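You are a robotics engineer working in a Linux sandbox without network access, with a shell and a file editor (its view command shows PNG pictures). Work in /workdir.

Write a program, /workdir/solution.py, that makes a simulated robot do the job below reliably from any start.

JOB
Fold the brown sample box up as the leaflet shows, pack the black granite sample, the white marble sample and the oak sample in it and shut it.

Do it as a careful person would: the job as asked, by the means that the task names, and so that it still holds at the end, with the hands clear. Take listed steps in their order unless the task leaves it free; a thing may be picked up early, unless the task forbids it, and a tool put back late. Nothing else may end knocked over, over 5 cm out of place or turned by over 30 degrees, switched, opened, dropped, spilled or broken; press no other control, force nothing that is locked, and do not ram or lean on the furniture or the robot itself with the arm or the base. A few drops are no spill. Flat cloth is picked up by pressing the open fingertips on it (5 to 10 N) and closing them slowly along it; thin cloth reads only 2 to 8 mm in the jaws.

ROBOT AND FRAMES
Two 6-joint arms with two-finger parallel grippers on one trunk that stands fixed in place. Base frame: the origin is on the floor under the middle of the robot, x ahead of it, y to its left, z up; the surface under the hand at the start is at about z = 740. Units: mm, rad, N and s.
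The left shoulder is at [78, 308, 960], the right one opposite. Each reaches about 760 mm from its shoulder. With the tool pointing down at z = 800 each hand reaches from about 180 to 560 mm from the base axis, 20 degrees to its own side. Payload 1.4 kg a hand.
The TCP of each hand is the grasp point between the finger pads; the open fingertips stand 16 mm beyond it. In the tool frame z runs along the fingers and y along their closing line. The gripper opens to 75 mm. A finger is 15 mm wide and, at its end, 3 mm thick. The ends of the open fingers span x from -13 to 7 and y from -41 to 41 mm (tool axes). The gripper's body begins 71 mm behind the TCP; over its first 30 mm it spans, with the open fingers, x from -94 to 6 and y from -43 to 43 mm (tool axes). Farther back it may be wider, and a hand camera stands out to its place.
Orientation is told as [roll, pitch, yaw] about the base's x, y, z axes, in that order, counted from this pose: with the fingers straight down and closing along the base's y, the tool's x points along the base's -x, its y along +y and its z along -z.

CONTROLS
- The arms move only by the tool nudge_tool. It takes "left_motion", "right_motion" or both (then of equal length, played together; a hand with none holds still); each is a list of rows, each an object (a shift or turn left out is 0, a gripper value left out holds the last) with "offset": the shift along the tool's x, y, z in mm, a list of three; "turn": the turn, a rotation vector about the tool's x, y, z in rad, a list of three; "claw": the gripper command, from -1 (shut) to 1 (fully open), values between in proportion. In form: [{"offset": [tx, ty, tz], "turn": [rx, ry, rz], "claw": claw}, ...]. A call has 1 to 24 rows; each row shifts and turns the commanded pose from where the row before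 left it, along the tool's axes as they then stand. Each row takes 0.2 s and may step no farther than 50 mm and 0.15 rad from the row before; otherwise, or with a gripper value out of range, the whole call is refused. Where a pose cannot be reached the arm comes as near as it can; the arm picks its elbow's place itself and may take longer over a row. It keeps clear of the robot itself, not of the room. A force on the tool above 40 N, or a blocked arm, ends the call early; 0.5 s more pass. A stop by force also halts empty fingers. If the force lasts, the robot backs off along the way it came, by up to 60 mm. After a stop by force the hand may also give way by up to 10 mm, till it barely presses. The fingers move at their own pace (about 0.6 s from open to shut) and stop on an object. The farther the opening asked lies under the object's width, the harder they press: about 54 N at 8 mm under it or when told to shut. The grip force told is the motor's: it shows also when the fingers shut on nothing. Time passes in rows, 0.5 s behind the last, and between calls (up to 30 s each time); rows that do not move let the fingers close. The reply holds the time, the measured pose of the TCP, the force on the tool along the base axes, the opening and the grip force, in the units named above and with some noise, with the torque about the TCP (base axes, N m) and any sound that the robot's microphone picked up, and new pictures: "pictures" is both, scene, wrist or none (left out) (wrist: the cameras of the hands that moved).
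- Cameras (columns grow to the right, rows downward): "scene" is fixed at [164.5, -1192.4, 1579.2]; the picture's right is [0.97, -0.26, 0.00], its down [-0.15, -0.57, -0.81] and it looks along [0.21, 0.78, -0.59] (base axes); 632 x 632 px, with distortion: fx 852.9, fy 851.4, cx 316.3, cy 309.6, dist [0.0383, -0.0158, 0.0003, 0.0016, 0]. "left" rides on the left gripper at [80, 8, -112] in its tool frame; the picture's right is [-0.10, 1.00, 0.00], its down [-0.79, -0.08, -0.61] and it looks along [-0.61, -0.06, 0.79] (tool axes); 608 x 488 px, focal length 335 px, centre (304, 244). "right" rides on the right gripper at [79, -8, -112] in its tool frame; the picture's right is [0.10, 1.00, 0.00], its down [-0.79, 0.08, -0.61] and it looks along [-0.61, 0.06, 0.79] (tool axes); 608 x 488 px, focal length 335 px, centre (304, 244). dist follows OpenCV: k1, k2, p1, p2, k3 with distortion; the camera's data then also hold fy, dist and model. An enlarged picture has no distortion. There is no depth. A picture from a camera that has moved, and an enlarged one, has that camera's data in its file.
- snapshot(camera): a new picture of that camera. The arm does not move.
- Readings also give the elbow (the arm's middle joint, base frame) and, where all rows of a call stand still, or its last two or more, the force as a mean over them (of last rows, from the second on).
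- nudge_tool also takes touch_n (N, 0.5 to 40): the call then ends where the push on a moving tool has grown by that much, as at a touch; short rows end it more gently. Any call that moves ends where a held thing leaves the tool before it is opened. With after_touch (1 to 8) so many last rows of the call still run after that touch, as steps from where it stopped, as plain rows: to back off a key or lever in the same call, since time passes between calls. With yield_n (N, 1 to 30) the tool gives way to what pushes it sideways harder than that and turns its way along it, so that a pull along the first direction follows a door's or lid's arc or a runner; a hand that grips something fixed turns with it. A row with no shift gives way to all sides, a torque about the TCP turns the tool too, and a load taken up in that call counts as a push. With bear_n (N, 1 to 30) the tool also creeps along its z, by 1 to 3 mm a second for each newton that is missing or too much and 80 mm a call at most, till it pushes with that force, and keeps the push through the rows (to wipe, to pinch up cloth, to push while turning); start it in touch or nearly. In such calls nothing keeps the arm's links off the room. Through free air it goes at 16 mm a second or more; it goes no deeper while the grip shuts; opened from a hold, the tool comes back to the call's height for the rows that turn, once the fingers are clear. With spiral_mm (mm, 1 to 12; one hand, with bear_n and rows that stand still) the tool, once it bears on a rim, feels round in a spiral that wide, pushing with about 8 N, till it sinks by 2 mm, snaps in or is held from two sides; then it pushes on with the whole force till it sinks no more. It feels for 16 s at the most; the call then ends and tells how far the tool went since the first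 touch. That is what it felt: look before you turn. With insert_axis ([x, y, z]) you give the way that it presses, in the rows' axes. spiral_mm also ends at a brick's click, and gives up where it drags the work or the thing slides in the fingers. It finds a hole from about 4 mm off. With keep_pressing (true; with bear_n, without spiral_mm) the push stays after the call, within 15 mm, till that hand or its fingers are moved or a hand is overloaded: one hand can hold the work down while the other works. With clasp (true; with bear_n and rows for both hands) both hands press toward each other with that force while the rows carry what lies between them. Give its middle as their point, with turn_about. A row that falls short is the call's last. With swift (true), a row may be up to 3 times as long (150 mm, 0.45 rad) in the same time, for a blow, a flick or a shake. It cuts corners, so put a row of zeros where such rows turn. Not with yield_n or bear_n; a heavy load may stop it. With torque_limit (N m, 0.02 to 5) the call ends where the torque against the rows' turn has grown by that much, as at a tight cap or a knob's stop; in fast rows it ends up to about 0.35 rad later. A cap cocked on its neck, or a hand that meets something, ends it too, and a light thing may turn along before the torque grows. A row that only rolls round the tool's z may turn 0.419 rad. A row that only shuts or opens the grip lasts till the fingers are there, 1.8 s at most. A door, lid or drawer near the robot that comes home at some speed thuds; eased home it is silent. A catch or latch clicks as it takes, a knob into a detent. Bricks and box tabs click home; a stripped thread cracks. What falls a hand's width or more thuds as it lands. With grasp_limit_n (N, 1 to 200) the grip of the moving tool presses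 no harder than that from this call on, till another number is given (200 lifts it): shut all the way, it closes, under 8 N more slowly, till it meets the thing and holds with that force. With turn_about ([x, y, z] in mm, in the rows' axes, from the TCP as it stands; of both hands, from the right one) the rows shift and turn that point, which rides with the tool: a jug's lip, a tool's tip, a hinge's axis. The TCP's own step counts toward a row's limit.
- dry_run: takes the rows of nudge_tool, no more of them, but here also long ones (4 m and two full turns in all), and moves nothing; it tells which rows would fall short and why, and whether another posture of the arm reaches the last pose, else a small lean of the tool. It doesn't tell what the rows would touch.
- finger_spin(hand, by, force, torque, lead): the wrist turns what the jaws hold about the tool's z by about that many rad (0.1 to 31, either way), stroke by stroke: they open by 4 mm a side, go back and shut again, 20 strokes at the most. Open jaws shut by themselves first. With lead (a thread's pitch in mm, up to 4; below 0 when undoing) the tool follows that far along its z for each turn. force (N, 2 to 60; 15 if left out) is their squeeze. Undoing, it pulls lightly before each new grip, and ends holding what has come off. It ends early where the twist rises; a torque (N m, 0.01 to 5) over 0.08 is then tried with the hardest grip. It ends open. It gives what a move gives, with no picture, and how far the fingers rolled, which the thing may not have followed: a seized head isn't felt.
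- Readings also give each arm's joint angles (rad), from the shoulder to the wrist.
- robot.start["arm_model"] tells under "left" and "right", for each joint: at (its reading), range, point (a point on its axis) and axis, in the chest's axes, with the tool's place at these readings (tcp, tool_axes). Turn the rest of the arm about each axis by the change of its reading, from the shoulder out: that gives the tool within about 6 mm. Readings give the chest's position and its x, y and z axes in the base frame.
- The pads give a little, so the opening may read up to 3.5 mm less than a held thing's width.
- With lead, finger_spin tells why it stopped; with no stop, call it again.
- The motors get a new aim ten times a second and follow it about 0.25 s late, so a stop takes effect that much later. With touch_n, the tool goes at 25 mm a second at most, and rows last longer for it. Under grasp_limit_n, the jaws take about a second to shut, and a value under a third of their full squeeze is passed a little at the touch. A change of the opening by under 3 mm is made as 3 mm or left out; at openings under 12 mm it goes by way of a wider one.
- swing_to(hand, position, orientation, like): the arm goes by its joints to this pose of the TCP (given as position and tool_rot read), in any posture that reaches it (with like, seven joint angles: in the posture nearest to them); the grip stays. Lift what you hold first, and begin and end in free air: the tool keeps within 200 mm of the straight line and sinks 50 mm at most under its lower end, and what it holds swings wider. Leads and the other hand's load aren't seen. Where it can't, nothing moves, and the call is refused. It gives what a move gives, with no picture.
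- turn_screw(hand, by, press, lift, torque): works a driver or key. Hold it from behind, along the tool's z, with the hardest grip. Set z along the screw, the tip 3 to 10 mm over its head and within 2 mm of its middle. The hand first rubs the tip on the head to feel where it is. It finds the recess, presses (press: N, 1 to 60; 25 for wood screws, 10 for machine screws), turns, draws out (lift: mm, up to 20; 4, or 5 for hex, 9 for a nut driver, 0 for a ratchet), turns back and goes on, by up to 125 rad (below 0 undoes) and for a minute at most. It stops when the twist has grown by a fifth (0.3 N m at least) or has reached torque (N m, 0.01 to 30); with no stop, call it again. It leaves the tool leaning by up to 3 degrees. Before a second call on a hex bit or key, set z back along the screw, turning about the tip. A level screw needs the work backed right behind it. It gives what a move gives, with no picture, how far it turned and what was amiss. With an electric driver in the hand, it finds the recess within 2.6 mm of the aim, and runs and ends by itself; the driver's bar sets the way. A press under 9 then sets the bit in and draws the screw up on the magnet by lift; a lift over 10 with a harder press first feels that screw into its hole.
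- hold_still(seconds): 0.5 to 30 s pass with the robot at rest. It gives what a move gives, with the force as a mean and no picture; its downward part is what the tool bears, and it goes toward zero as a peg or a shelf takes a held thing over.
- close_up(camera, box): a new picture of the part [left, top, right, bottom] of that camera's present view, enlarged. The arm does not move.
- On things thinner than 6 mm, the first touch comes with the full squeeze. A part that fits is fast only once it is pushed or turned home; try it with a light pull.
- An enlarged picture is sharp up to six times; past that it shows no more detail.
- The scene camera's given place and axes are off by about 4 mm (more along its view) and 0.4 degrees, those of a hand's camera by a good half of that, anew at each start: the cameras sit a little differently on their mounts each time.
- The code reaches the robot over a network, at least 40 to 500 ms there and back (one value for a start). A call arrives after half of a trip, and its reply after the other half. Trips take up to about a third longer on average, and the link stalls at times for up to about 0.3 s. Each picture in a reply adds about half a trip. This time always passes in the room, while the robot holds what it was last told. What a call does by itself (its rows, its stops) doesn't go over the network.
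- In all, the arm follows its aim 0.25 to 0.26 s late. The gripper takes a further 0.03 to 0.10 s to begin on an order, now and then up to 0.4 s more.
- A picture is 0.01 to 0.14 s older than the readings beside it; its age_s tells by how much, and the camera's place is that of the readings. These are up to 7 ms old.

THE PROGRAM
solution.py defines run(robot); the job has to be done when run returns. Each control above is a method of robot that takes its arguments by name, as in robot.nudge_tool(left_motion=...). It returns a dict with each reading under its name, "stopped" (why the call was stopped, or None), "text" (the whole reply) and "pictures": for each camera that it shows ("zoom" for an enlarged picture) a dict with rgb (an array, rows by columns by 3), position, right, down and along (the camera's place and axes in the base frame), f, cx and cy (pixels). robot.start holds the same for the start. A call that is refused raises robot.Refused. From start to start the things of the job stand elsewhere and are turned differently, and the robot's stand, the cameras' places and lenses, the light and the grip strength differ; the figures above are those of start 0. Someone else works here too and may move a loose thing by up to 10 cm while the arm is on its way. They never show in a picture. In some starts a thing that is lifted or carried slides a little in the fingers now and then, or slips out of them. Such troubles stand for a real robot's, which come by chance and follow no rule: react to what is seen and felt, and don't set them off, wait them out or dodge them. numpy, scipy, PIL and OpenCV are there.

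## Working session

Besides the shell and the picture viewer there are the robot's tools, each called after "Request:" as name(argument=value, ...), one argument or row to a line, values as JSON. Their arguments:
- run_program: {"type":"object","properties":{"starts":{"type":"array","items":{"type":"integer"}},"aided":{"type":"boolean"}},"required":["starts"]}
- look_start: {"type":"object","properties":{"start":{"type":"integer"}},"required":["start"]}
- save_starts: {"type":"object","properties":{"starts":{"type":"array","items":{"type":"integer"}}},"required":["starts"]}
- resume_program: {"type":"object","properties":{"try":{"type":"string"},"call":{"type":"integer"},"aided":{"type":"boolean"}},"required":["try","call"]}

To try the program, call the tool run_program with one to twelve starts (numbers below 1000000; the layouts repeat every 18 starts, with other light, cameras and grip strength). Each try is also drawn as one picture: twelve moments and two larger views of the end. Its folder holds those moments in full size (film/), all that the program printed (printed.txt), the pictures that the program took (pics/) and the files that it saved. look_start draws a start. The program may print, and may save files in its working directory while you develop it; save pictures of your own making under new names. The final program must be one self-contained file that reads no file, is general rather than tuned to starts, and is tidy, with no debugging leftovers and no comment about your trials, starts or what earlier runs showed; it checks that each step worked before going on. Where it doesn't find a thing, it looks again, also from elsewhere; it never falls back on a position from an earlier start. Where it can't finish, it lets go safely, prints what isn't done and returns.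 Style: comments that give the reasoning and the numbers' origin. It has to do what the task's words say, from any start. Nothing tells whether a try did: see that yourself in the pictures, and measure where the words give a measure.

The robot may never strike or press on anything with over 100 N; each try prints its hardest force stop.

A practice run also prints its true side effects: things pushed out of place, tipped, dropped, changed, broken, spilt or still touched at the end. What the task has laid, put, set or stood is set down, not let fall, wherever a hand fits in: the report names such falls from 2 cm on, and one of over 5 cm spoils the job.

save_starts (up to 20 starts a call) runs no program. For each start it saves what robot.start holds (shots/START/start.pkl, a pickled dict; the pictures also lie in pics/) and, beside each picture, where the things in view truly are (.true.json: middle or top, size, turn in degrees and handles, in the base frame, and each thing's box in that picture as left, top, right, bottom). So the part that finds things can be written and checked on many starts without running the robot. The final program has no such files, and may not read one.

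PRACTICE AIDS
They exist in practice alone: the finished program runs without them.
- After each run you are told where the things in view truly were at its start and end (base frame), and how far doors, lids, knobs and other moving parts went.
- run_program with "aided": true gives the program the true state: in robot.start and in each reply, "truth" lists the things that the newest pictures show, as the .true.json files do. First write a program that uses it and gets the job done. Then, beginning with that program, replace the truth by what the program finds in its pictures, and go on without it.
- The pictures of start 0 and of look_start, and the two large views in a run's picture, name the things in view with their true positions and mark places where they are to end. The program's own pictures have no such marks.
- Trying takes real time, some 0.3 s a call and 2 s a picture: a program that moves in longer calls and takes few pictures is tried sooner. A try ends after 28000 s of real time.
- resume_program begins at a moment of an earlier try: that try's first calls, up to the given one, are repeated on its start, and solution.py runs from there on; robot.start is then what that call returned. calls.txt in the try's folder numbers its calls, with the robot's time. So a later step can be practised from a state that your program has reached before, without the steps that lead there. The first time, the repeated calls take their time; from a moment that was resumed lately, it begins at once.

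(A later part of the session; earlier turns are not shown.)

```bash
cd /workdir && ls && cat mk.sh fin.sh && wc -l src/*
```

```text
dev
fin.sh
mk.sh
pics
runs
shots
solution.py
solution_081.py
src
src_v1
src_v10
src_v11
src_v12
src_v13
src_v14
src_v15
src_v16
src_v17
src_v18
src_v19
src_v2
src_v3
src_v4
src_v5
src_v6
src_v7
src_v8
src_v9
start0
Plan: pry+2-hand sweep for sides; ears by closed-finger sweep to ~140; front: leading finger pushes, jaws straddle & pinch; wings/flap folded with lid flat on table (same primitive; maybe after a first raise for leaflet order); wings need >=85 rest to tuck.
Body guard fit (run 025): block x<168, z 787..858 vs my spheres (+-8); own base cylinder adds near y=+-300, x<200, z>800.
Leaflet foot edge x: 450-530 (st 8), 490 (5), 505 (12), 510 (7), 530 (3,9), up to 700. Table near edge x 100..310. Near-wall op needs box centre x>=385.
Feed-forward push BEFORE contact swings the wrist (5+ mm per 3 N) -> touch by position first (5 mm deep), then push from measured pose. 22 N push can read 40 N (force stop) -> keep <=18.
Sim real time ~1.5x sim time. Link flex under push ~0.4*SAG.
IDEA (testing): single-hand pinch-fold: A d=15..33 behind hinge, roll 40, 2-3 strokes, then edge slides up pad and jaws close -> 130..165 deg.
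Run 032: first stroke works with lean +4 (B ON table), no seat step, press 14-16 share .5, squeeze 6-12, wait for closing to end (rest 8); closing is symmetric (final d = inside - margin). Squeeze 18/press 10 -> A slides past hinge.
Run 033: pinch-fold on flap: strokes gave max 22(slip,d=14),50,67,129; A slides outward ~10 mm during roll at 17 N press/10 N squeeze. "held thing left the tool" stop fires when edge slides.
Run 034: SINGLE-HAND stroke() WORKS: flap 2 strokes -> 141 (rest 78); side 3 strokes -> 135 (rest 72). Edge slides on pad when rel angle >~34 (mu~0.6). First stroke needs tilt<=10..15 (far edge x<=500). ckpt 034_start16/farside call 101.
Run 035: flap reaches >=160 (d=36 too big: B slips past edge -> use d<=30). Ear sweep works (138-153 -> rest 75-84) but lowers side rest by ~8 and can jam if side is pushed past 90 (push far out/low). A stop seems to reset BOTH hands' commands.
#!/bin/bash
cd /workdir; cat src/[a-w]_*.py src/x_dev.py ${1:-dev/e.py} > solution.py; python3 -c "import ast;ast.parse(open('solution.py').read())"
cd /workdir; cat src/[a-w]_*.py > solution.py; python3 -c "import ast;ast.parse(open(\"solution.py\").read())"; wc -l solution.py
    97 src/a_geo.py
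   196 src/b_arm.py
   195 src/c_rig.py
    80 src/d_box.py
   246 src/e_vis.py
   163 src/f_survey.py
   162 src/g_room.py
   137 src/h_track.py
   103 src/k_stance.py
   103 src/l_site.py
   653 src/m_moves.py
   141 src/n_pack.py
   167 src/w_flow.py
   174 src/x_dev.py
  2617 total
```

```bash
cd /workdir && cat src/m_moves.py
```

```text
# ---------------------------------------------------------------- small moves
def withdraw(rig, h, height=75):
    """Straight up, till the fingertips are over the walls; at the end of the arm's reach the tool tips outward."""
    arm = rig.arms[h]
    p, R = arm.true(arm.aim)
    if p[2] < TABLE + height - 5:
        rig.play({h: rig.line(h, [(p + 4 * EZ, R)], step=4) + rig.line(h, [above(arm, p, R, TABLE + height - p[2])], step=15)}, rest=0)


def above(arm, p, R, lift):
    """A pose lifted by so much, and tipped outward as little as is needed to reach it: the wrist can't point down from high up."""
    Rs = rots(unit(cross(p - arm.base, EZ)), np.arange(0, 40, 2.0)) @ R
    room = arm.ik(p + lift * EZ, Rs)[1]
    return p + lift * EZ, Rs[np.argmax(room >= min(0.04, room.max()))]


def reach(rig, goals, blocks):
    """Bring the hands, one after the other, to goals {hand: (tip, R, claw)}."""
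    for h, (p, R, claw) in goals.items():
        arm = rig.arms[h]
        q = arm.ik(*above(arm, p, R, 0))[0]
        move_to(rig, h, q, claw, blocks, stay=h != next(iter(goals)))
        # Friction accounts for 3 mm or so; more means that the robot's commanded pose is no longer the one reckoned here.
        if np.linalg.norm(rig.error(h)) > 6:
            rig.anchor(h)
            rig.play({h: [(q, claw, None)]})


def touch(rig, h, p, R):
    """Set the fingertips down on what lies at p. A push given before they are down would swing the soft wrist aside."""
    arm = rig.arms[h]
    rig.play({h: rig.line(h, [(p + 10 * EZ, R), (p + 7 * EZ, R)], step=15)})
    arm.learn()
    rig.play({h: [(arm.ik(p + k * EZ, R)[0], arm.claw, None) for k in (5, 2.5, 0, -2, -4)]})
    return arm.true()


def hold_down(rig, h, p, R, force=16):
    """Pin the card to the table. The push stays on till the hand is moved; it keeps well under the robot's stop at 40 N."""
    arm, level = rig.arms[h], p[2]
    p, R = touch(rig, h, p, R)
    if p[2] > level + 8:
        raise Failed("the holding hand doesn't get down to the card")
    rig.play({h: [(arm.ik(p - 1.2 * f * EZ, R)[0], arm.claw, -f * force * EZ) for f in (0.3, 0.7, 1)]}, rest=0)


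def clear_of(rig, h, q, blocks):
    """Park the other arm if it is near any of these postures."""
    if rig.gap(h, q, 75, fixed=False).min() < 25:
        park(rig, other(h), blocks)


# Each move from here on is a generator: it plans, yields its cost, and only then acts. So do_step() can ask what it would cost
# with the box elsewhere.
def drag(rig, box, goal):
    """Slide the flat blank along with the fingertips on it: the pads grip card better than the table does."""
    way = np.r_[goal[:2] - box.pose[:2], 0]

    def pose(t, x, turn, tilt):
        R = Rz(turn) @ Ry(tilt) @ DOWN
        return box.at(x, -40, CARD + lowest(R)) + t * way, R
    options = pose_grid((-30, 0, 30), range(0, 360, 30), (-20, 0, 20))
    cost, h, option, q = choose(rig, options, lambda *o: [pose(0, *o), pose(1, *o)],
                                lambda x, turn, tilt: 0.2 * abs(x) + 0.5 * abs(tilt), 60, box.blocks())
    yield cost
    arm = rig.arms[h]
    p, R = pose(0, *option)
    clear_of(rig, h, q, box.blocks())
    reach(rig, {h: (p + 70 * EZ, R, claw_of(60))}, box.blocks())
    glance(rig, h, {})
    hold_down(rig, h, p, R, 7)
    p, R = arm.true(arm.aim)
    rig.play({h: rig.line(h, [(p + way - 2 * EZ, R)], step=10, push=7 * (0.3 * unit(way) - EZ))})
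    rig.play({h: [(arm.ik(*arm.true())[0], arm.claw, -7 * EZ)]})
    withdraw(rig, h)
    look(rig, Box(box.pose + way, box.angles), {}, [h])


def wall_grip(box, wall, lean, v, tilt, flip):
    """Jaws round a wall, 20 mm over its crease."""
    return box.on(wall, 20, v, 3.5 * (wall == "front")), leaning(unit(box.frames[wall][1][:, 2] * [1, 1, 0]), lean, tilt * flip, flip)


GRIPS = [(v, tilt, flip) for v in (-30, 30) for tilt in (-20, 0) for flip in (1, -1)]


def carry(rig, box, goal, walls=(*SIDES, "front")):
    """Take the box by a wall that stands and slide it to the goal. A side wall is set upright on the way."""
    walls = [name for name in walls if box.angles[name] > (35 if name in rig.done else 65) and (name in SIDES or rig.clicked)]

    def pose(t, angle, wall, follow, *grip):
        b = Box(box.pose + t * (goal - box.pose), box.angles | {wall: angle or box.angles[wall]})
        return wall_grip(b, wall, follow * (b.angles[wall] - 90), *grip)

    def own_cost(wall, follow, v, tilt, flip):
        # follow: how much of the wall's lean the jaws take on. A wall that still wants setting upright is preferred.
        return (0.3 * abs(tilt) + 0.3 * (1 - follow) * (90 - box.angles[wall])
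                + (30 * (wall == "front") if rig.clicked else 8 * ("upright " + wall in rig.done)))
    options = [(wall, follow, *grip) for wall in walls for follow in (0, 0.5, 1) for grip in GRIPS]
    if options:
        cost, h, option, q = choose(rig, options, lambda *o: [pose(0, None, *o), pose(0.5, 90, *o), pose(1, 90, *o)],
                                    own_cost, 45, near=box.blocks(), lift=55)
    if not options or cost > AWKWARD and (goal != box.pose)[:2].any():
        yield from drag(rig, box, goal)
        return
    yield cost
    arm, wall = rig.arms[h], option[0]
    p, R = pose(0, None, *option)
    clear_of(rig, h, q, box.blocks())
    reach(rig, {h: (p - 55 * R[:, 2], R, claw_of(40 if box.angles[wall] > 65 else 60))}, box.blocks())
    box = glance(rig, h, {} if rig.clicked else {wall: (30, 90)})
    rig.play({h: rig.line(h, [pose(0, None, *option)], step=15)}, rest=0)
    rig.play({h: [(arm.aim, -1, None)]}, rest=8, grasp_limit_n=10)  # gently: it is only card
    upright = 90 if rig.clicked else 93
    option = (wall, 1, *option[2:])
    n = math.ceil(np.linalg.norm((goal - box.pose) * [1, 1, 4]) / 16)
    rig.play({h: rig.line(h, [pose(0, upright, *option)], step=15)
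              + [(arm.ik(*pose(t, upright, *option))[0], -1, None) for t in np.linspace(0, 1, n + 1)[1:]]}, rest=max(1, 12 - n))
    rig.play({h: [(arm.aim, claw_of(40), None)]}, grasp_limit_n=200)
    withdraw(rig, h)
    if look(rig, Box(goal, box.angles | dict.fromkeys(rig.loose, 81)), rig.loose, [h]).angles[wall] > 75 - 3 * rig.setbacks:
        rig.done.add("upright " + wall)


def set_upright(rig, box, side):
    return carry(rig, box, box.pose, [side])


# ---------------------------------------------------------------- folding
def stroke(rig, box, name, top, dwell, enough):
    """Fold a panel further with one hand, up to the angle top; hold it there for dwell seconds; it is done once it rests at
    enough.

    No finger gets under card that lies flat. So one finger (the heel) stands on the blank inside the crease, the other closes on
    the panel's cut edge, and the hand rolls back over the heel, which lifts the edge. What the crease keeps of that gives the
    next stroke a better hold, till the edge slides up the pad and the closing jaws double the panel over. Each failure changes
    the heel's place, the lean and the squeeze a little.
    """
    panel = PANELS[name]
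    L = panel.length + (name == "top") * PANELS["inner"].length  # the wall's narrow top is worked by the inner wall's edge
    rest = max(0, box.angles[name] + (name == "top") * box.angles["inner"])
    flat = rest < 9 or name == "top"
    edge = L * cosd(rest) + CARD / 2 * sind(rest)  # how far outside the crease the edge stands
    # Where the jaws close along the arm, the wrist is too stiff to settle on both fingers: the lean must be right by itself.
    radial = name in SIDES + WINGS
    inside = min(68 - edge, (16, 16, 20, 20)[rig.setbacks % 4] + 3 * radial if flat else 35)
    wide = min(inside + edge + (7 if flat else 14), 75)
    # The heel stands on 3 mm of card and the outer finger just over the table: about 2 degrees at this opening.
    lean0 = 2.7 if flat and not radial else (2, 2, 2.6, 2, 1.5)[rig.setbacks % 5]

    def crease():
        o, Rp = box.folded(dict.fromkeys(lineage(name), 0)).frames[name]
        return o, Rp[:, 0], Rp[:, 1]

    def pose(v, lean, tilt, flip):
        R = leaning(e, lean, tilt, flip)
        return o + v * along - inside * e + flip * R[:, 1] * wide / 2 + (1.5 + 6.4 * abs(R[2, 0])) * EZ, R
    o, e, along = crease()
    cost, h, (v, tilt, flip, end), q = choose(
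        rig, pose_grid((-15, 0, 15), range(-25, 26, 5), (1, -1), (-44, -39, -34)),
        lambda v, tilt, flip, end: [pose(v, lean, tilt, flip) for lean in (lean0, end)],
        lambda v, tilt, flip, end: 0.1 * abs(v) + 0.9 * abs(tilt) + 2 * (44 + end), wide, box.blocks([name, *lineage(name)]), press=20)
    yield cost
    arm = rig.arms[h]

    def row(lean, width, claw, press, share=1.0, pull=0.0, deep=0.0):
        """The hand rolled about the heel, which bears this share of the press; pull keeps the heel from sliding outward."""
        R = rv(cross(EZ, e) * math.radians(lean)) @ R0
        half = flip * R[:, 1] * width / 2
        return arm.ik(heel + half - deep * EZ, R)[0], claw_of(claw), np.r_[-press * EZ - pull * e, cross(half, share * press * EZ)]
    p, R = pose(v, lean0, tilt, flip)
    clear_of(rig, h, q, box.blocks())
    reach(rig, {h: (p + 72 * EZ, R, claw_of(wide))}, box.blocks())
    box = glance(rig, h, {name: (0, 36 if name == "top" else min(111, 3 * rest + 60))})
    o, e, along = crease()
    p, R0 = touch(rig, h, *pose(v, lean0, tilt, flip))
    heel = p - flip * R0[:, 1] * arm.width / 2
    # The heel holds by friction (about 0.6), so it presses harder than the jaws squeeze.
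    if flat:
        rig.play({h: [row(0, arm.width, claw, 21 * t, 0.5, deep=1.2 * t) for t, claw in ((0.3, wide), (0.7, wide), (1, wide), (1, 0))]},
                 rest=7, grasp_limit_n=(12, 12, 15)[rig.setbacks % 3] + 4 * radial)
    else:
        rig.play({h: [row(0, w, 0, 15 * t, deep=1.2 * t) for w, t in zip(np.linspace(wide, inside + edge, 4), (0.3, 0.7, 1, 1))]},
                 rest=6, grasp_limit_n=7)
    p, R0 = arm.true()
    heel, w = p - flip * R0[:, 1] * arm.width / 2, arm.width
    # Heel, crease and edge make a triangle with two fixed sides, d and L. It gives the jaws' opening at each lean, and at last.
    d, turn = max(0, w - edge) if rest < 50 else (o - heel) @ e, end - lean0
    slope = math.degrees(math.atan2(L * sind(rest), w))

    def width_at(lean):
        return (d * cosd(slope - lean) + math.sqrt(max(0, L * L - (d * sind(slope - lean)) ** 2))) * cosd(slope) + w - d - edge
    last = max(5, d * cosd(end) + L * cosd(top + end) + 2 if top + end <= 90 else (d * sind(top) + 3) / sind(top + end))
    if rest >= 50:
        rig.play({h: [row(lean, x, last, 17, 1, 1) for lean, x in zip(np.linspace(0, turn, 9), np.linspace(w, last, 9))]})
    elif w < edge - 6:
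        turn = 0  # the edge has slipped under the finger
    elif flat:
        # Slowly at first, while the finger has only the lowest millimetre of its pad on the edge.
        rig.play({h: [row(lean, width_at(lean), last, 21) for lean in (0, -1, -3, -6, -9, -12, -15, -18)]}, rest=0)
        turn = turn if arm.width > edge - 3 else -18
        rig.play({h: [row(lean, width_at(lean), last, 21) for lean in np.arange(turn, -17, 5)[::-1]]}, rest=3, grasp_limit_n=12)
    else:
        rig.play({h: [row(lean, width_at(lean), last, 17, 1, 3.5) for lean in np.linspace(0, turn, 10)]}, rest=3)
    if turn and last + 7 < arm.width < L - 8 and not flat:
        rig.play({h: [row(turn, x, last, f) for x, f in zip(np.linspace(arm.width, last, 5), (3, 7, 11, 15, 15))]}, grasp_limit_n=15)
    doubled = turn and arm.width < L - 8 and not flat
    if doubled:
        rig.call("hold_still", seconds=dwell)
    rig.play({h: [row(turn, x, x, 10) for x in np.linspace(arm.width, wide, 4)[1:]]
              + [row(lean, wide, wide, 4) for lean in np.linspace(turn, 0, 4)[1:]]}, rest=0, grasp_limit_n=200)
    withdraw(rig, h)
    box = look(rig, box.folded({name: min(85, 2 * rest + 15)}), rig.loose, [h])
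    if box.angles[name] > enough - (6 + 2 * rig.setbacks if name in SIDES and doubled and rest > 36 else rig.setbacks):
        rig.done.add(name)


def fold_ear(rig, box, name):
    """Sweep an ear round its upright crease with the shut fingers, while the other hand pins the box down.

    From about 160 degrees it springs back to square. The back ears go farther: the back wall would jam on one that stands out.
    """
    panel, top = PANELS[name], 158 + 5 * ("back" in name) + 2 * min(rig.setbacks, 2)
    side, start = panel.parent, box.angles[name]
    v = -6 * np.sign(box.frames[name][1][2, 1])  # below the middle, to bend the side wall less

    def sweep(first, last, n):
        return [box.folded({name: a}) for a in np.linspace(first, last, n)]

    def tip(b, R):
        """The fingers push at first with the longest lever, then safely off the edge; they stay higher than they may sag."""
        p = against(b, name, panel.length - np.interp(b.angles[name], [0, 60], [7, 17]), v, R)
        return np.maximum(p, [-np.inf, -np.inf, TABLE + 14])
    few = sweep(start, top, 5)
    way, tilt = rig.rng.uniform(0, 2 * math.pi, 500), rig.rng.uniform(0, 30, 500)
    tools = rots(np.c_[np.cos(way), np.sin(way), 0 * way], tilt) @ rots(EZ, rig.rng.uniform(0, 360, 500)) @ DOWN
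    # The slanted edge of the fingers overhangs by 41 degrees, so it must not be what pushes.
    slanted = np.maximum(0, -(tools[:, :, 0] @ A([b.frames[name][1][:, 2] for b in few]).T).min(1) - 0.25)
    flats = {"lid": (12, 62, 112), "base": (20 if rig.clicked else 70,), "front": (28,), "inner": (15,)}
    spots = np.vstack([patch(box, flat, us, (-45, 0, 45)) for flat, us in flats.items()])
    spots = spots[(spots[:, 2] < TABLE + 7) & (np.linalg.norm(spots - few[2].on(name, panel.length), axis=1) > 100)]

    def behind(R):
        return tip(box, R) - 12 * unit(box.frames[name][1][:, 2] * [1, 1, 0])
    path = np.stack([behind(tools) + 50 * EZ, behind(tools)] + [tip(b, tools) for b in few[1:]], 1)
    cost, h, k, (ph, Rh) = stance(rig, path, tools[:, None], 0.7 * tilt + 150 * slanted, spots,
                                  box.blocks([name, side]), box.blocks() + few[-1].blocks())
    yield cost
    arm, R = rig.arms[h], tools[k]
    reach(rig, {other(h): (ph + 70 * EZ, Rh, claw_of(60)), h: (behind(R) + 50 * EZ, R, -1)}, box.blocks())
    box = glance(rig, h, {side: (45, 90), name: (0, 120)})
    hold_down(rig, other(h), ph, Rh, 10)
    rig.done.discard("upright " + side)
    # An ear takes about 0.6 N, which would hold the soft wrist back by 3 mm.
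    rig.play({h: rig.line(h, [(behind(R), R)], step=15)
              + [(arm.ik(tip(b, R), R)[0], -1, 0.6 * b.frames[name][1][:, 2])
                 for b in sweep(start, top, math.ceil((top - start) / 11) + 1)]}, rest=12)
    rig.play({h: [(arm.ik(tip(b, R), R)[0], -1, None) for b in sweep(top, 65, 5)]}, rest=0)
    withdraw(rig, h)
    withdraw(rig, other(h))
    if look(rig, box.folded({name: 85, side: 76}), rig.loose, HANDS).angles[name] > (75 if "front" in name else 84) - rig.setbacks:
        rig.done.add(name)


# The front wall is rolled over in one sweep. The leading fingertip gets under the raised inner wall, lifts the front wall
< truncated lines 268-394 >
...ride(box, flip, *k[:4], *way))[0], claw_of(k[2]), box.R @ [0, *k[4:]]) for k in path]})
    press_past_ears(rig, h, flip, way[1])
    for tilt in (way[1], PALM_TILT):
        if not rig.clicked:
            click_home(rig, h, flip, tilt)
    if not rig.clicked:
        raise Failed("the tabs don't click")
    withdraw(rig, h, 120)
    withdraw(rig, other(h))
    look(rig, box, rig.loose, HANDS)


def inspect(rig, box):
    """The back ears must still stand square, or the back wall will jam on them."""
    yield 0
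    box = look(rig, box, dict.fromkeys(EARS[:2], (60, 104)))
    slack = {name for name in EARS[:2] if box.angles[name] < 82 - rig.setbacks}
    rig.done = rig.done - slack if slack else rig.done | {"inspection"}


def behind_lid(b, lean, tilt, flip, back=22):
    """Shut fingers on the lid's outer face, or hooked under its edge while it overhangs more than they lean."""
    Y = b.R[:, 1]
    R = leaning(-Y, np.interp(b.angles["back"] + b.angles["lid"], [50, 110], [38, lean]), tilt, flip)
    corner = b.on("lid", PANELS["lid"].length, 0, -CARD / 2)
    hooked = corner + min(22, (corner[2] - TABLE - 6) / -R[2, 2]) * R[:, 2] + 6 * unit(-Y + (Y @ R[:, 2]) * R[:, 2])
    flat = b.on("lid", PANELS["lid"].length - back, 0, -CARD / 2 - 2)
    return (flat if back > 22 or (hooked - flat) @ b.frames["lid"][1][:, 2] > 0 else hooked), R


def raise_lid(rig, box):
    """Fold the back wall up, with the lid on it, while the other hand pins the base down.

    The hand lifts the lid by its flap till the crease keeps it off the table; then it gets under the lid and pushes it upright.
    It springs back to about 36 degrees, which leaves the box open for packing.
    """
    Y = box.R[:, 1]
    turns = ((box.angles["back"], box.angles["lid"], 54), (25, 0, 42), (55, 0, 25))  # back wall, lid, flap

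    def grip(back, lid, flap, tilt, flip):
        return box.folded({"back": back, "lid": lid, "flap": flap}).on("flap", 14), leaning(Y, back + lid + flap - 90, tilt, flip)

    def lift(back, tilt, flip):
        return behind_lid(box.folded({"back": back, "lid": np.interp(back, [10, 90], [0, 20])}), 20, -tilt, -flip)
    options = [(tilt, flip) for tilt in (-20, -10, 0, 10, 20) for flip in (1, -1)]
    table = [[grip(*turn, *o) for turn in turns] + [lift(11, *o), lift(90, *o)] for o in options]
    ps, Rs = A([[p for p, R in row] for row in table]), A([[R for p, R in row] for row in table])
    cost, h, k, (ph, Rh) = stance(rig, ps, Rs, 0.5 * np.abs(options)[:, 0], patch(box, "base", (0, 20, 40), (-30, 0, 30)), [],
                                  box.folded({"back": 0, "lid": 0}).blocks(["flap"]), 40)
    yield cost
    option = options[k]
    arm = rig.arms[h]
    (p, R), lid = grip(*turns[0], *option), box.frames["lid"][1]
    reach(rig, {other(h): (ph + 70 * EZ, Rh, claw_of(60)), h: (p + lid @ [22, 0, 60], R, claw_of(50))}, box.blocks())
    box = glance(rig, h, {"back": (0, 60), "lid": (0, 45), "flap": (6, 51)})
    hold_down(rig, other(h), ph, Rh, 14)
    p, R = grip(*turns[0], *option)
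    rig.play({h: rig.line(h, [(p + lid @ [22, 0, 4], R)], step=15)}, rest=0)
    rig.play({h: rig.line(h, [(p, R)], step=3, claw=-1)}, rest=8, grasp_limit_n=10)
    rig.play({h: [(arm.ik(*grip(*turn, *option))[0], -1, 3 * (sind(turn[0]) * EZ - cosd(turn[0]) * Y))
                  for turn in [*np.linspace(*turns[:2], 7)[1:], *np.linspace(*turns[1:], 8)[1:]]]}, rest=8)
    rig.play({h: rig.line(h, [grip(20, 0, 35, *option)], step=25)}, rest=0)
    rig.play({h: [(arm.aim, claw_of(45), None)]}, grasp_limit_n=200)
    p, R = arm.true(arm.aim)
    p1, R1 = lift(11, *option)
    rig.play({h: rig.line(h, [(p - 40 * R[:, 2], R)], step=20)}, rest=0)
    rig.go(h, p1 - 70 * Y + 40 * EZ, R1, step=25, claw=-1, rest=0)
    rig.play({h: rig.line(h, [(p1 - 40 * Y, R1), (p1, R1)], step=12)
              + [(arm.ik(*lift(back, *option))[0], -1, None) for back in np.linspace(16, 90, 13)]}, rest=15)
    rig.play({h: [(arm.ik(*lift(back, *option))[0], -1, None) for back in (84, 71, 58, 46, 33)]}, rest=0)
    p, R = arm.true(arm.aim)
    rig.go(h, p - 45 * Y + 10 * EZ, R, step=25, rest=0)
    withdraw(rig, other(h))
    box = look(rig, box.folded({"back": 38, "lid": 3, "flap": 28}), rig.loose)
    if box.angles["back"] > 20:
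        rig.done.add("back wall")
    else:
        rig.done -= {"inspection", min(EARS[:2], key=box.angles.get)}  # only a back ear can be in its way
        raise Failed("the back wall doesn't come up")


# Ways to pinch a wing or the flap: the fingers' straight edge toward the crease (1) or away from it (-1), the tool's slant from
# the crease, and how far the panel is then folded. A wing goes only as far as the hand, with that slant, keeps off the lid.
WING_PINCHES = [(1, -8, 94), (1, 0, 110), (1, 10, 125), (1, 20, 152), (1, 30, 152), (1, 45, 152), (-1, 45, 110), (-1, 65, 152),
                (-1, 80, 152)]
FLAP_PINCHES = [(flip, slant, 88) for flip in (1, -1) for slant in (70, 90, 110)]


def pinch(box, name, back, angle, flip, slant):
    """Jaws on the middle of the flap, or on a wing's upper corner: 21 mm from the crease, a finger fits between wing and lid."""
    o, Rp = box.folded({"back": back, name: angle}).frames[name]
    out, along = Rp[:, 0], Rp[:, 1] * (-1 if name == "far wing" else 1)
    z, x = -cosd(slant) * along - sind(slant) * out, flip * (sind(slant) * along - cosd(slant) * out)
    return o + (14 * out if name == "flap" else 21 * out + 43 * along - 6.4 * flip * x), np.c_[x, cross(z, x), z]


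def twists(box, name):
    """The ways to fold a wing or the flap, with their costs: the pinch, and the folds of back wall and panel at first and at last.

    The wrist can't always line up with the panel as it lies. Then the closing jaws fold it, and lift the lid, to meet them.
    """
    back, rest, ways, costs = box.angles["back"], box.angles[name], [], []
    for flip, slant, top in FLAP_PINCHES if name == "flap" else WING_PINCHES:
        short = 0 if name == "flap" else (152 - top) * (0.25 if rest < 30 else 2)
        for lead, lift, rise in pose_grid((0, 17, 34), (0, 12, 24), (0, 16, 32)):
            ways.append(((flip, slant), A([back + lift, rest + lead]), A([back + rise, top])))
            costs.append(short + max(0, math.hypot(lead, lift) - 20) + 0.15 * lift + 0.1 * rise)
    return ways, A(costs)


def twist_job(box, name):
    def cost(rig, poses):
        model = Box([0, 0, 0], {"back": 40, name: box.angles[name]})
        ways, own = twists(model, name)
        table = [[pinch(model, name, *turn, *grip) for turn in turns] for grip, *turns in ways[::2]]
        return np.maximum(0, job(["right"], table, own[::2], pose_grid((-65, 65), (-80, 80), [TABLE]))(rig, poses) - 15)
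    return cost


def twist(rig, box, name, what, enough):
    """Pinch a wing or the flap of the raised lid and turn it about its crease, while the other hand pins the box down.

    A mere push would swing the lid instead, as its lever is five times as long. The step is done once the panel rests at enough.
    """
    ways, own = twists(box, name)

    def resting(angle, R, off):
        """The open jaws round the panel as it rests at this angle, or so far off it."""
        return pinch(box, name, box.angles["back"], angle, *grip)[0] - off * R[:, 2], R

    def turning(turns):
        return {h: [(arm.ik(*pinch(box, name, *turn, *grip))[0], -1, None) for turn in turns]}
    table = []
    for grip, first, last in ways:
        row = [pinch(box, name, *turn, *grip) for turn in np.linspace(first, last, 3)]
        table.append(row + [resting(box.angles[name], row[0][1], off) for off in (0, 40)])
    ps, Rs = A([[p for p, R in row] for row in table]), A([[R for p, R in row] for row in table])
    # Once the samples cover the floor, the other hand presses on one of them.
    tops = [box.at(*PLACES[kind], CARD + SAMPLE_THICK) for kind in SAMPLES if kind + " sample" in rig.done]
    spots, span = (A(tops), 24) if tops else (patch(box, "base", (-25, 10, 45), (-55, -28, 0, 28, 55)), 56)
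    cost, h, k, (ph, Rh) = stance(rig, ps, Rs, own, spots, [], box.blocks(["lid", "flap", *WINGS]), 30, span)
    yield cost - 15
    arm, (grip, first, last) = rig.arms[h], ways[k]
    R, rest = pinch(box, name, *first, *grip)[1], 0.63 * (last[1] - 12.5)
    log("    twist", name, h, grip, first, last)
    reach(rig, {other(h): (ph + 70 * EZ, Rh, claw_of(span)), h: (*resting(box.angles[name], R, 40), claw_of(56))}, box.blocks())
    box = glance(rig, h, {"back": (24, 54), "lid": (0, box.angles["lid"] + 15), "flap": (0, 66), name: (0, 105)})
    hold_down(rig, other(h), ph, Rh, 14)
    arm.learn()
    rig.go(h, *resting(box.angles[name], R, 0))
    turns = np.linspace((box.angles["back"], box.angles[name]), first, 7)[1:]
    rig.play({h: [(arm.ik(pinch(box, name, *turn, *grip)[0], R)[0], claw_of(width), None)
                  for turn, width in zip(turns, np.linspace(44, 12, 6))]})
    # A crease takes about 0.1 N m and the pads have 17 mm of the wing, so they need 6 N; twice that where a finger meets the flap.
    rig.play({h: [(arm.aim, -1, None)]}, rest=3, grasp_limit_n=22)
    if not 1 < arm.width < 8:
        raise Failed("the %s isn't in the jaws" % name)
    turns = np.linspace(first, last, 2 + int(max(0, last[1] - first[1]) / 7))
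    rig.play(turning(turns))
    rig.call("hold_still", seconds=12 if rest > 80 else 3)
    rig.play(turning(turns[turns[:, 1] > rest][::-1]), rest=0)
    R = arm.true(arm.aim)[1]
    rig.play({h: [(arm.aim, claw_of(40), None)] * 2 + rig.line(h, [resting(rest, R, 0), resting(rest, R, 45)], 12, claw_of(40))},
             rest=2, grasp_limit_n=200)
    withdraw(rig, other(h))
    if look(rig, box.folded({name: rest}), rig.loose, [h]).angles[name] > enough - rig.setbacks:
        rig.done.add(what)


# How far the lid is still open (degrees) and how far its flap is folded, while the left hand tucks it in.
TUCK = A([(19, 45), (21, 70), (23, 100), (17, 105)], float)


def on_lid(box, back, lid, tilt, flip):
    """The right hand behind the lid. Once that tips forward the fingers move off its edge, to leave the left hand room at the flap."""
    return behind_lid(box.folded({"back": back, "lid": lid}), 30, tilt, flip, np.interp(back + lid, [100, 125], [22, 58]))


def on_flap(box, rise, flap, tilt, flip):
    """The open left hand with the back of one finger on the flap's edge: so the gripper stands 42 mm farther from the other one."""
    R = leaning(box.R[:, 1], 18, tilt, flip)
    edge = box.folded({"back": 90, "lid": 90 - rise, "flap": flap}).on("flap", PANELS["flap"].length, 0, -CARD / 2)
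    return edge + 14 * R[:, 2] + 42 * flip * R[:, 1], R


def tuck_in(rig, box, hold, tuck):
    """With the lid held ajar by the right hand, the left one folds the flap in behind the front wall; then the lid is pressed down."""
    arm, mate, Y = rig.arms["right"], rig.arms["left"], box.R[:, 1]
    arm.learn()
    p, R = on_flap(box, *TUCK[0], *tuck)
    rig.go("left", p + 10 * Y, R)
    mate.learn()

    def lid_row(lid, forward, down):
        # The forward push keeps the back wall upright against its spring.
        return arm.ik(*on_lid(box, 90, lid, *hold))[0], -1, forward * Y - down * EZ

    def together(first, last, n):
        way = np.linspace(first, last, n + 1)[1:]
        rig.play({"left": [(mate.ik(*on_flap(box, *k, *tuck))[0], 1, -push * Y) for k in way],
                  "right": [lid_row(90 - rise, 1.5, 1) for rise, flap in way]})
    push = 2.0
    together(TUCK[0], TUCK[1], 5)
    together(TUCK[1], TUCK[2], 6)
    # The flap's spring holds the soft arm back (0.2 N a mm): add push till the finger is where the edge clears the wall.
    for _ in range(4):
        lack = rig.error("left") @ Y
        if lack < 2:
            break
        push += min(0.15 * lack, 1.5)
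        together(TUCK[2], TUCK[2], 2)
    together(TUCK[2], TUCK[3], 5)
    # With the lid at 80 degrees the flap is 10 mm deep behind the wall and stays there without the left hand.
    for press in (3, 6, 9, 12):
        rig.play({"right": [lid_row(76 + press / 3, 2, press)]}, rest=2)
        if arm.tip()[2] < on_lid(box, 90, 80, *hold)[0][2]:
            break
    p, R = mate.true()
    rig.play({"left": rig.line("left", [(p - 40 * R[:, 2] + 4 * Y, R)], step=6) + [(mate.ik(p - 45 * R[:, 2] + 30 * Y, R)[0], 1, None)],
              "right": [lid_row(lid, 2, 2) for lid in np.linspace(82, 91, 8)]})
    for press in (3, 4, 5.5, 7, 9):
        if rig.error("right")[2] > 0:
            rig.play({"right": [lid_row(91, 2, press)]}, rest=2)
    # A crease that is held for a while springs back less.
    rig.call("hold_still", seconds=12)


def shut_lid(rig, box):
    """Push the lid over from behind, so that its wings go down inside the side walls, tuck the flap in, and see that it stays."""
    Y, lid = box.R[:, 1], np.clip(box.angles["lid"], 15, 50)
    turns = [*np.linspace((box.angles["back"] - 8, box.angles["lid"]), (92, lid), 8),
             *np.linspace((92, lid), (90, 90 - TUCK[0, 0]), 12)[1:]]
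    options = [(tilt, flip) for tilt in (-20, -10, 0, 10, 20) for flip in (1, -1)]
    cost, _, hold, _ = choose(rig, options, lambda *o: [on_lid(box, *turn, *o) for turn in [*turns[::6], (90, 90)]],
                              lambda tilt, flip: 0.3 * abs(tilt), 0, hands=["right"])
    more, _, tuck, _ = choose(rig, options, lambda *o: [on_flap(box, *k, *o) for k in TUCK],
                              lambda tilt, flip: 0.5 * abs(tilt), 75, hands=["left"])
    yield cost + more
    arm = rig.arms["right"]
    (p, R), (pf, Rf) = on_lid(box, *turns[0], *hold), on_flap(box, *TUCK[0], *tuck)
    reach(rig, {"left": (pf + 25 * Y + 15 * EZ, Rf, 1), "right": (p - 40 * Y + 20 * EZ, R, -1)}, box.blocks())
    box = glance(rig, "left", {"back": (30, 93), "lid": (0, 105), "flap": (24, 105)})
    rig.play({"right": rig.line("right", [(p, R)], step=15) + [(arm.ik(*on_lid(box, *turn, *hold))[0], -1, None) for turn in turns]})
    # If the hand stays high, a wing stands on a side wall: the lid isn't forced, but let up again.
    propped = rig.error("right")[2] > 12
    if propped:
        rig.loose |= dict.fromkeys(WINGS, (45, 105))
    else:
        tuck_in(rig, box, hold, tuck)
    # Back along the lid's arc, so that a lid that doesn't hold rises gently behind the fingers.
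    p, R = arm.true(arm.aim)
    rig.play({"right": rig.line("right", [(p + 30 * EZ, R)], step=5)
              + [(arm.ik(*on_lid(box, 90, lid, *hold))[0], -1, None) for lid in range(65, -1, -13)]})
    rig.go("right", *on_lid(box, 50, 20, *hold), step=25)
    box = look(rig, box if propped else box.folded({"back": 88, "lid": 90, "flap": 90}), rig.loose, ["left"])
    if box.angles["back"] < 77 or box.angles["back"] + box.angles["lid"] < 172:
        if propped:
            rig.done.discard(min(WINGS, key=box.angles.get))
        raise Failed("the lid doesn't stay shut")
    rig.done.add("lid")
```

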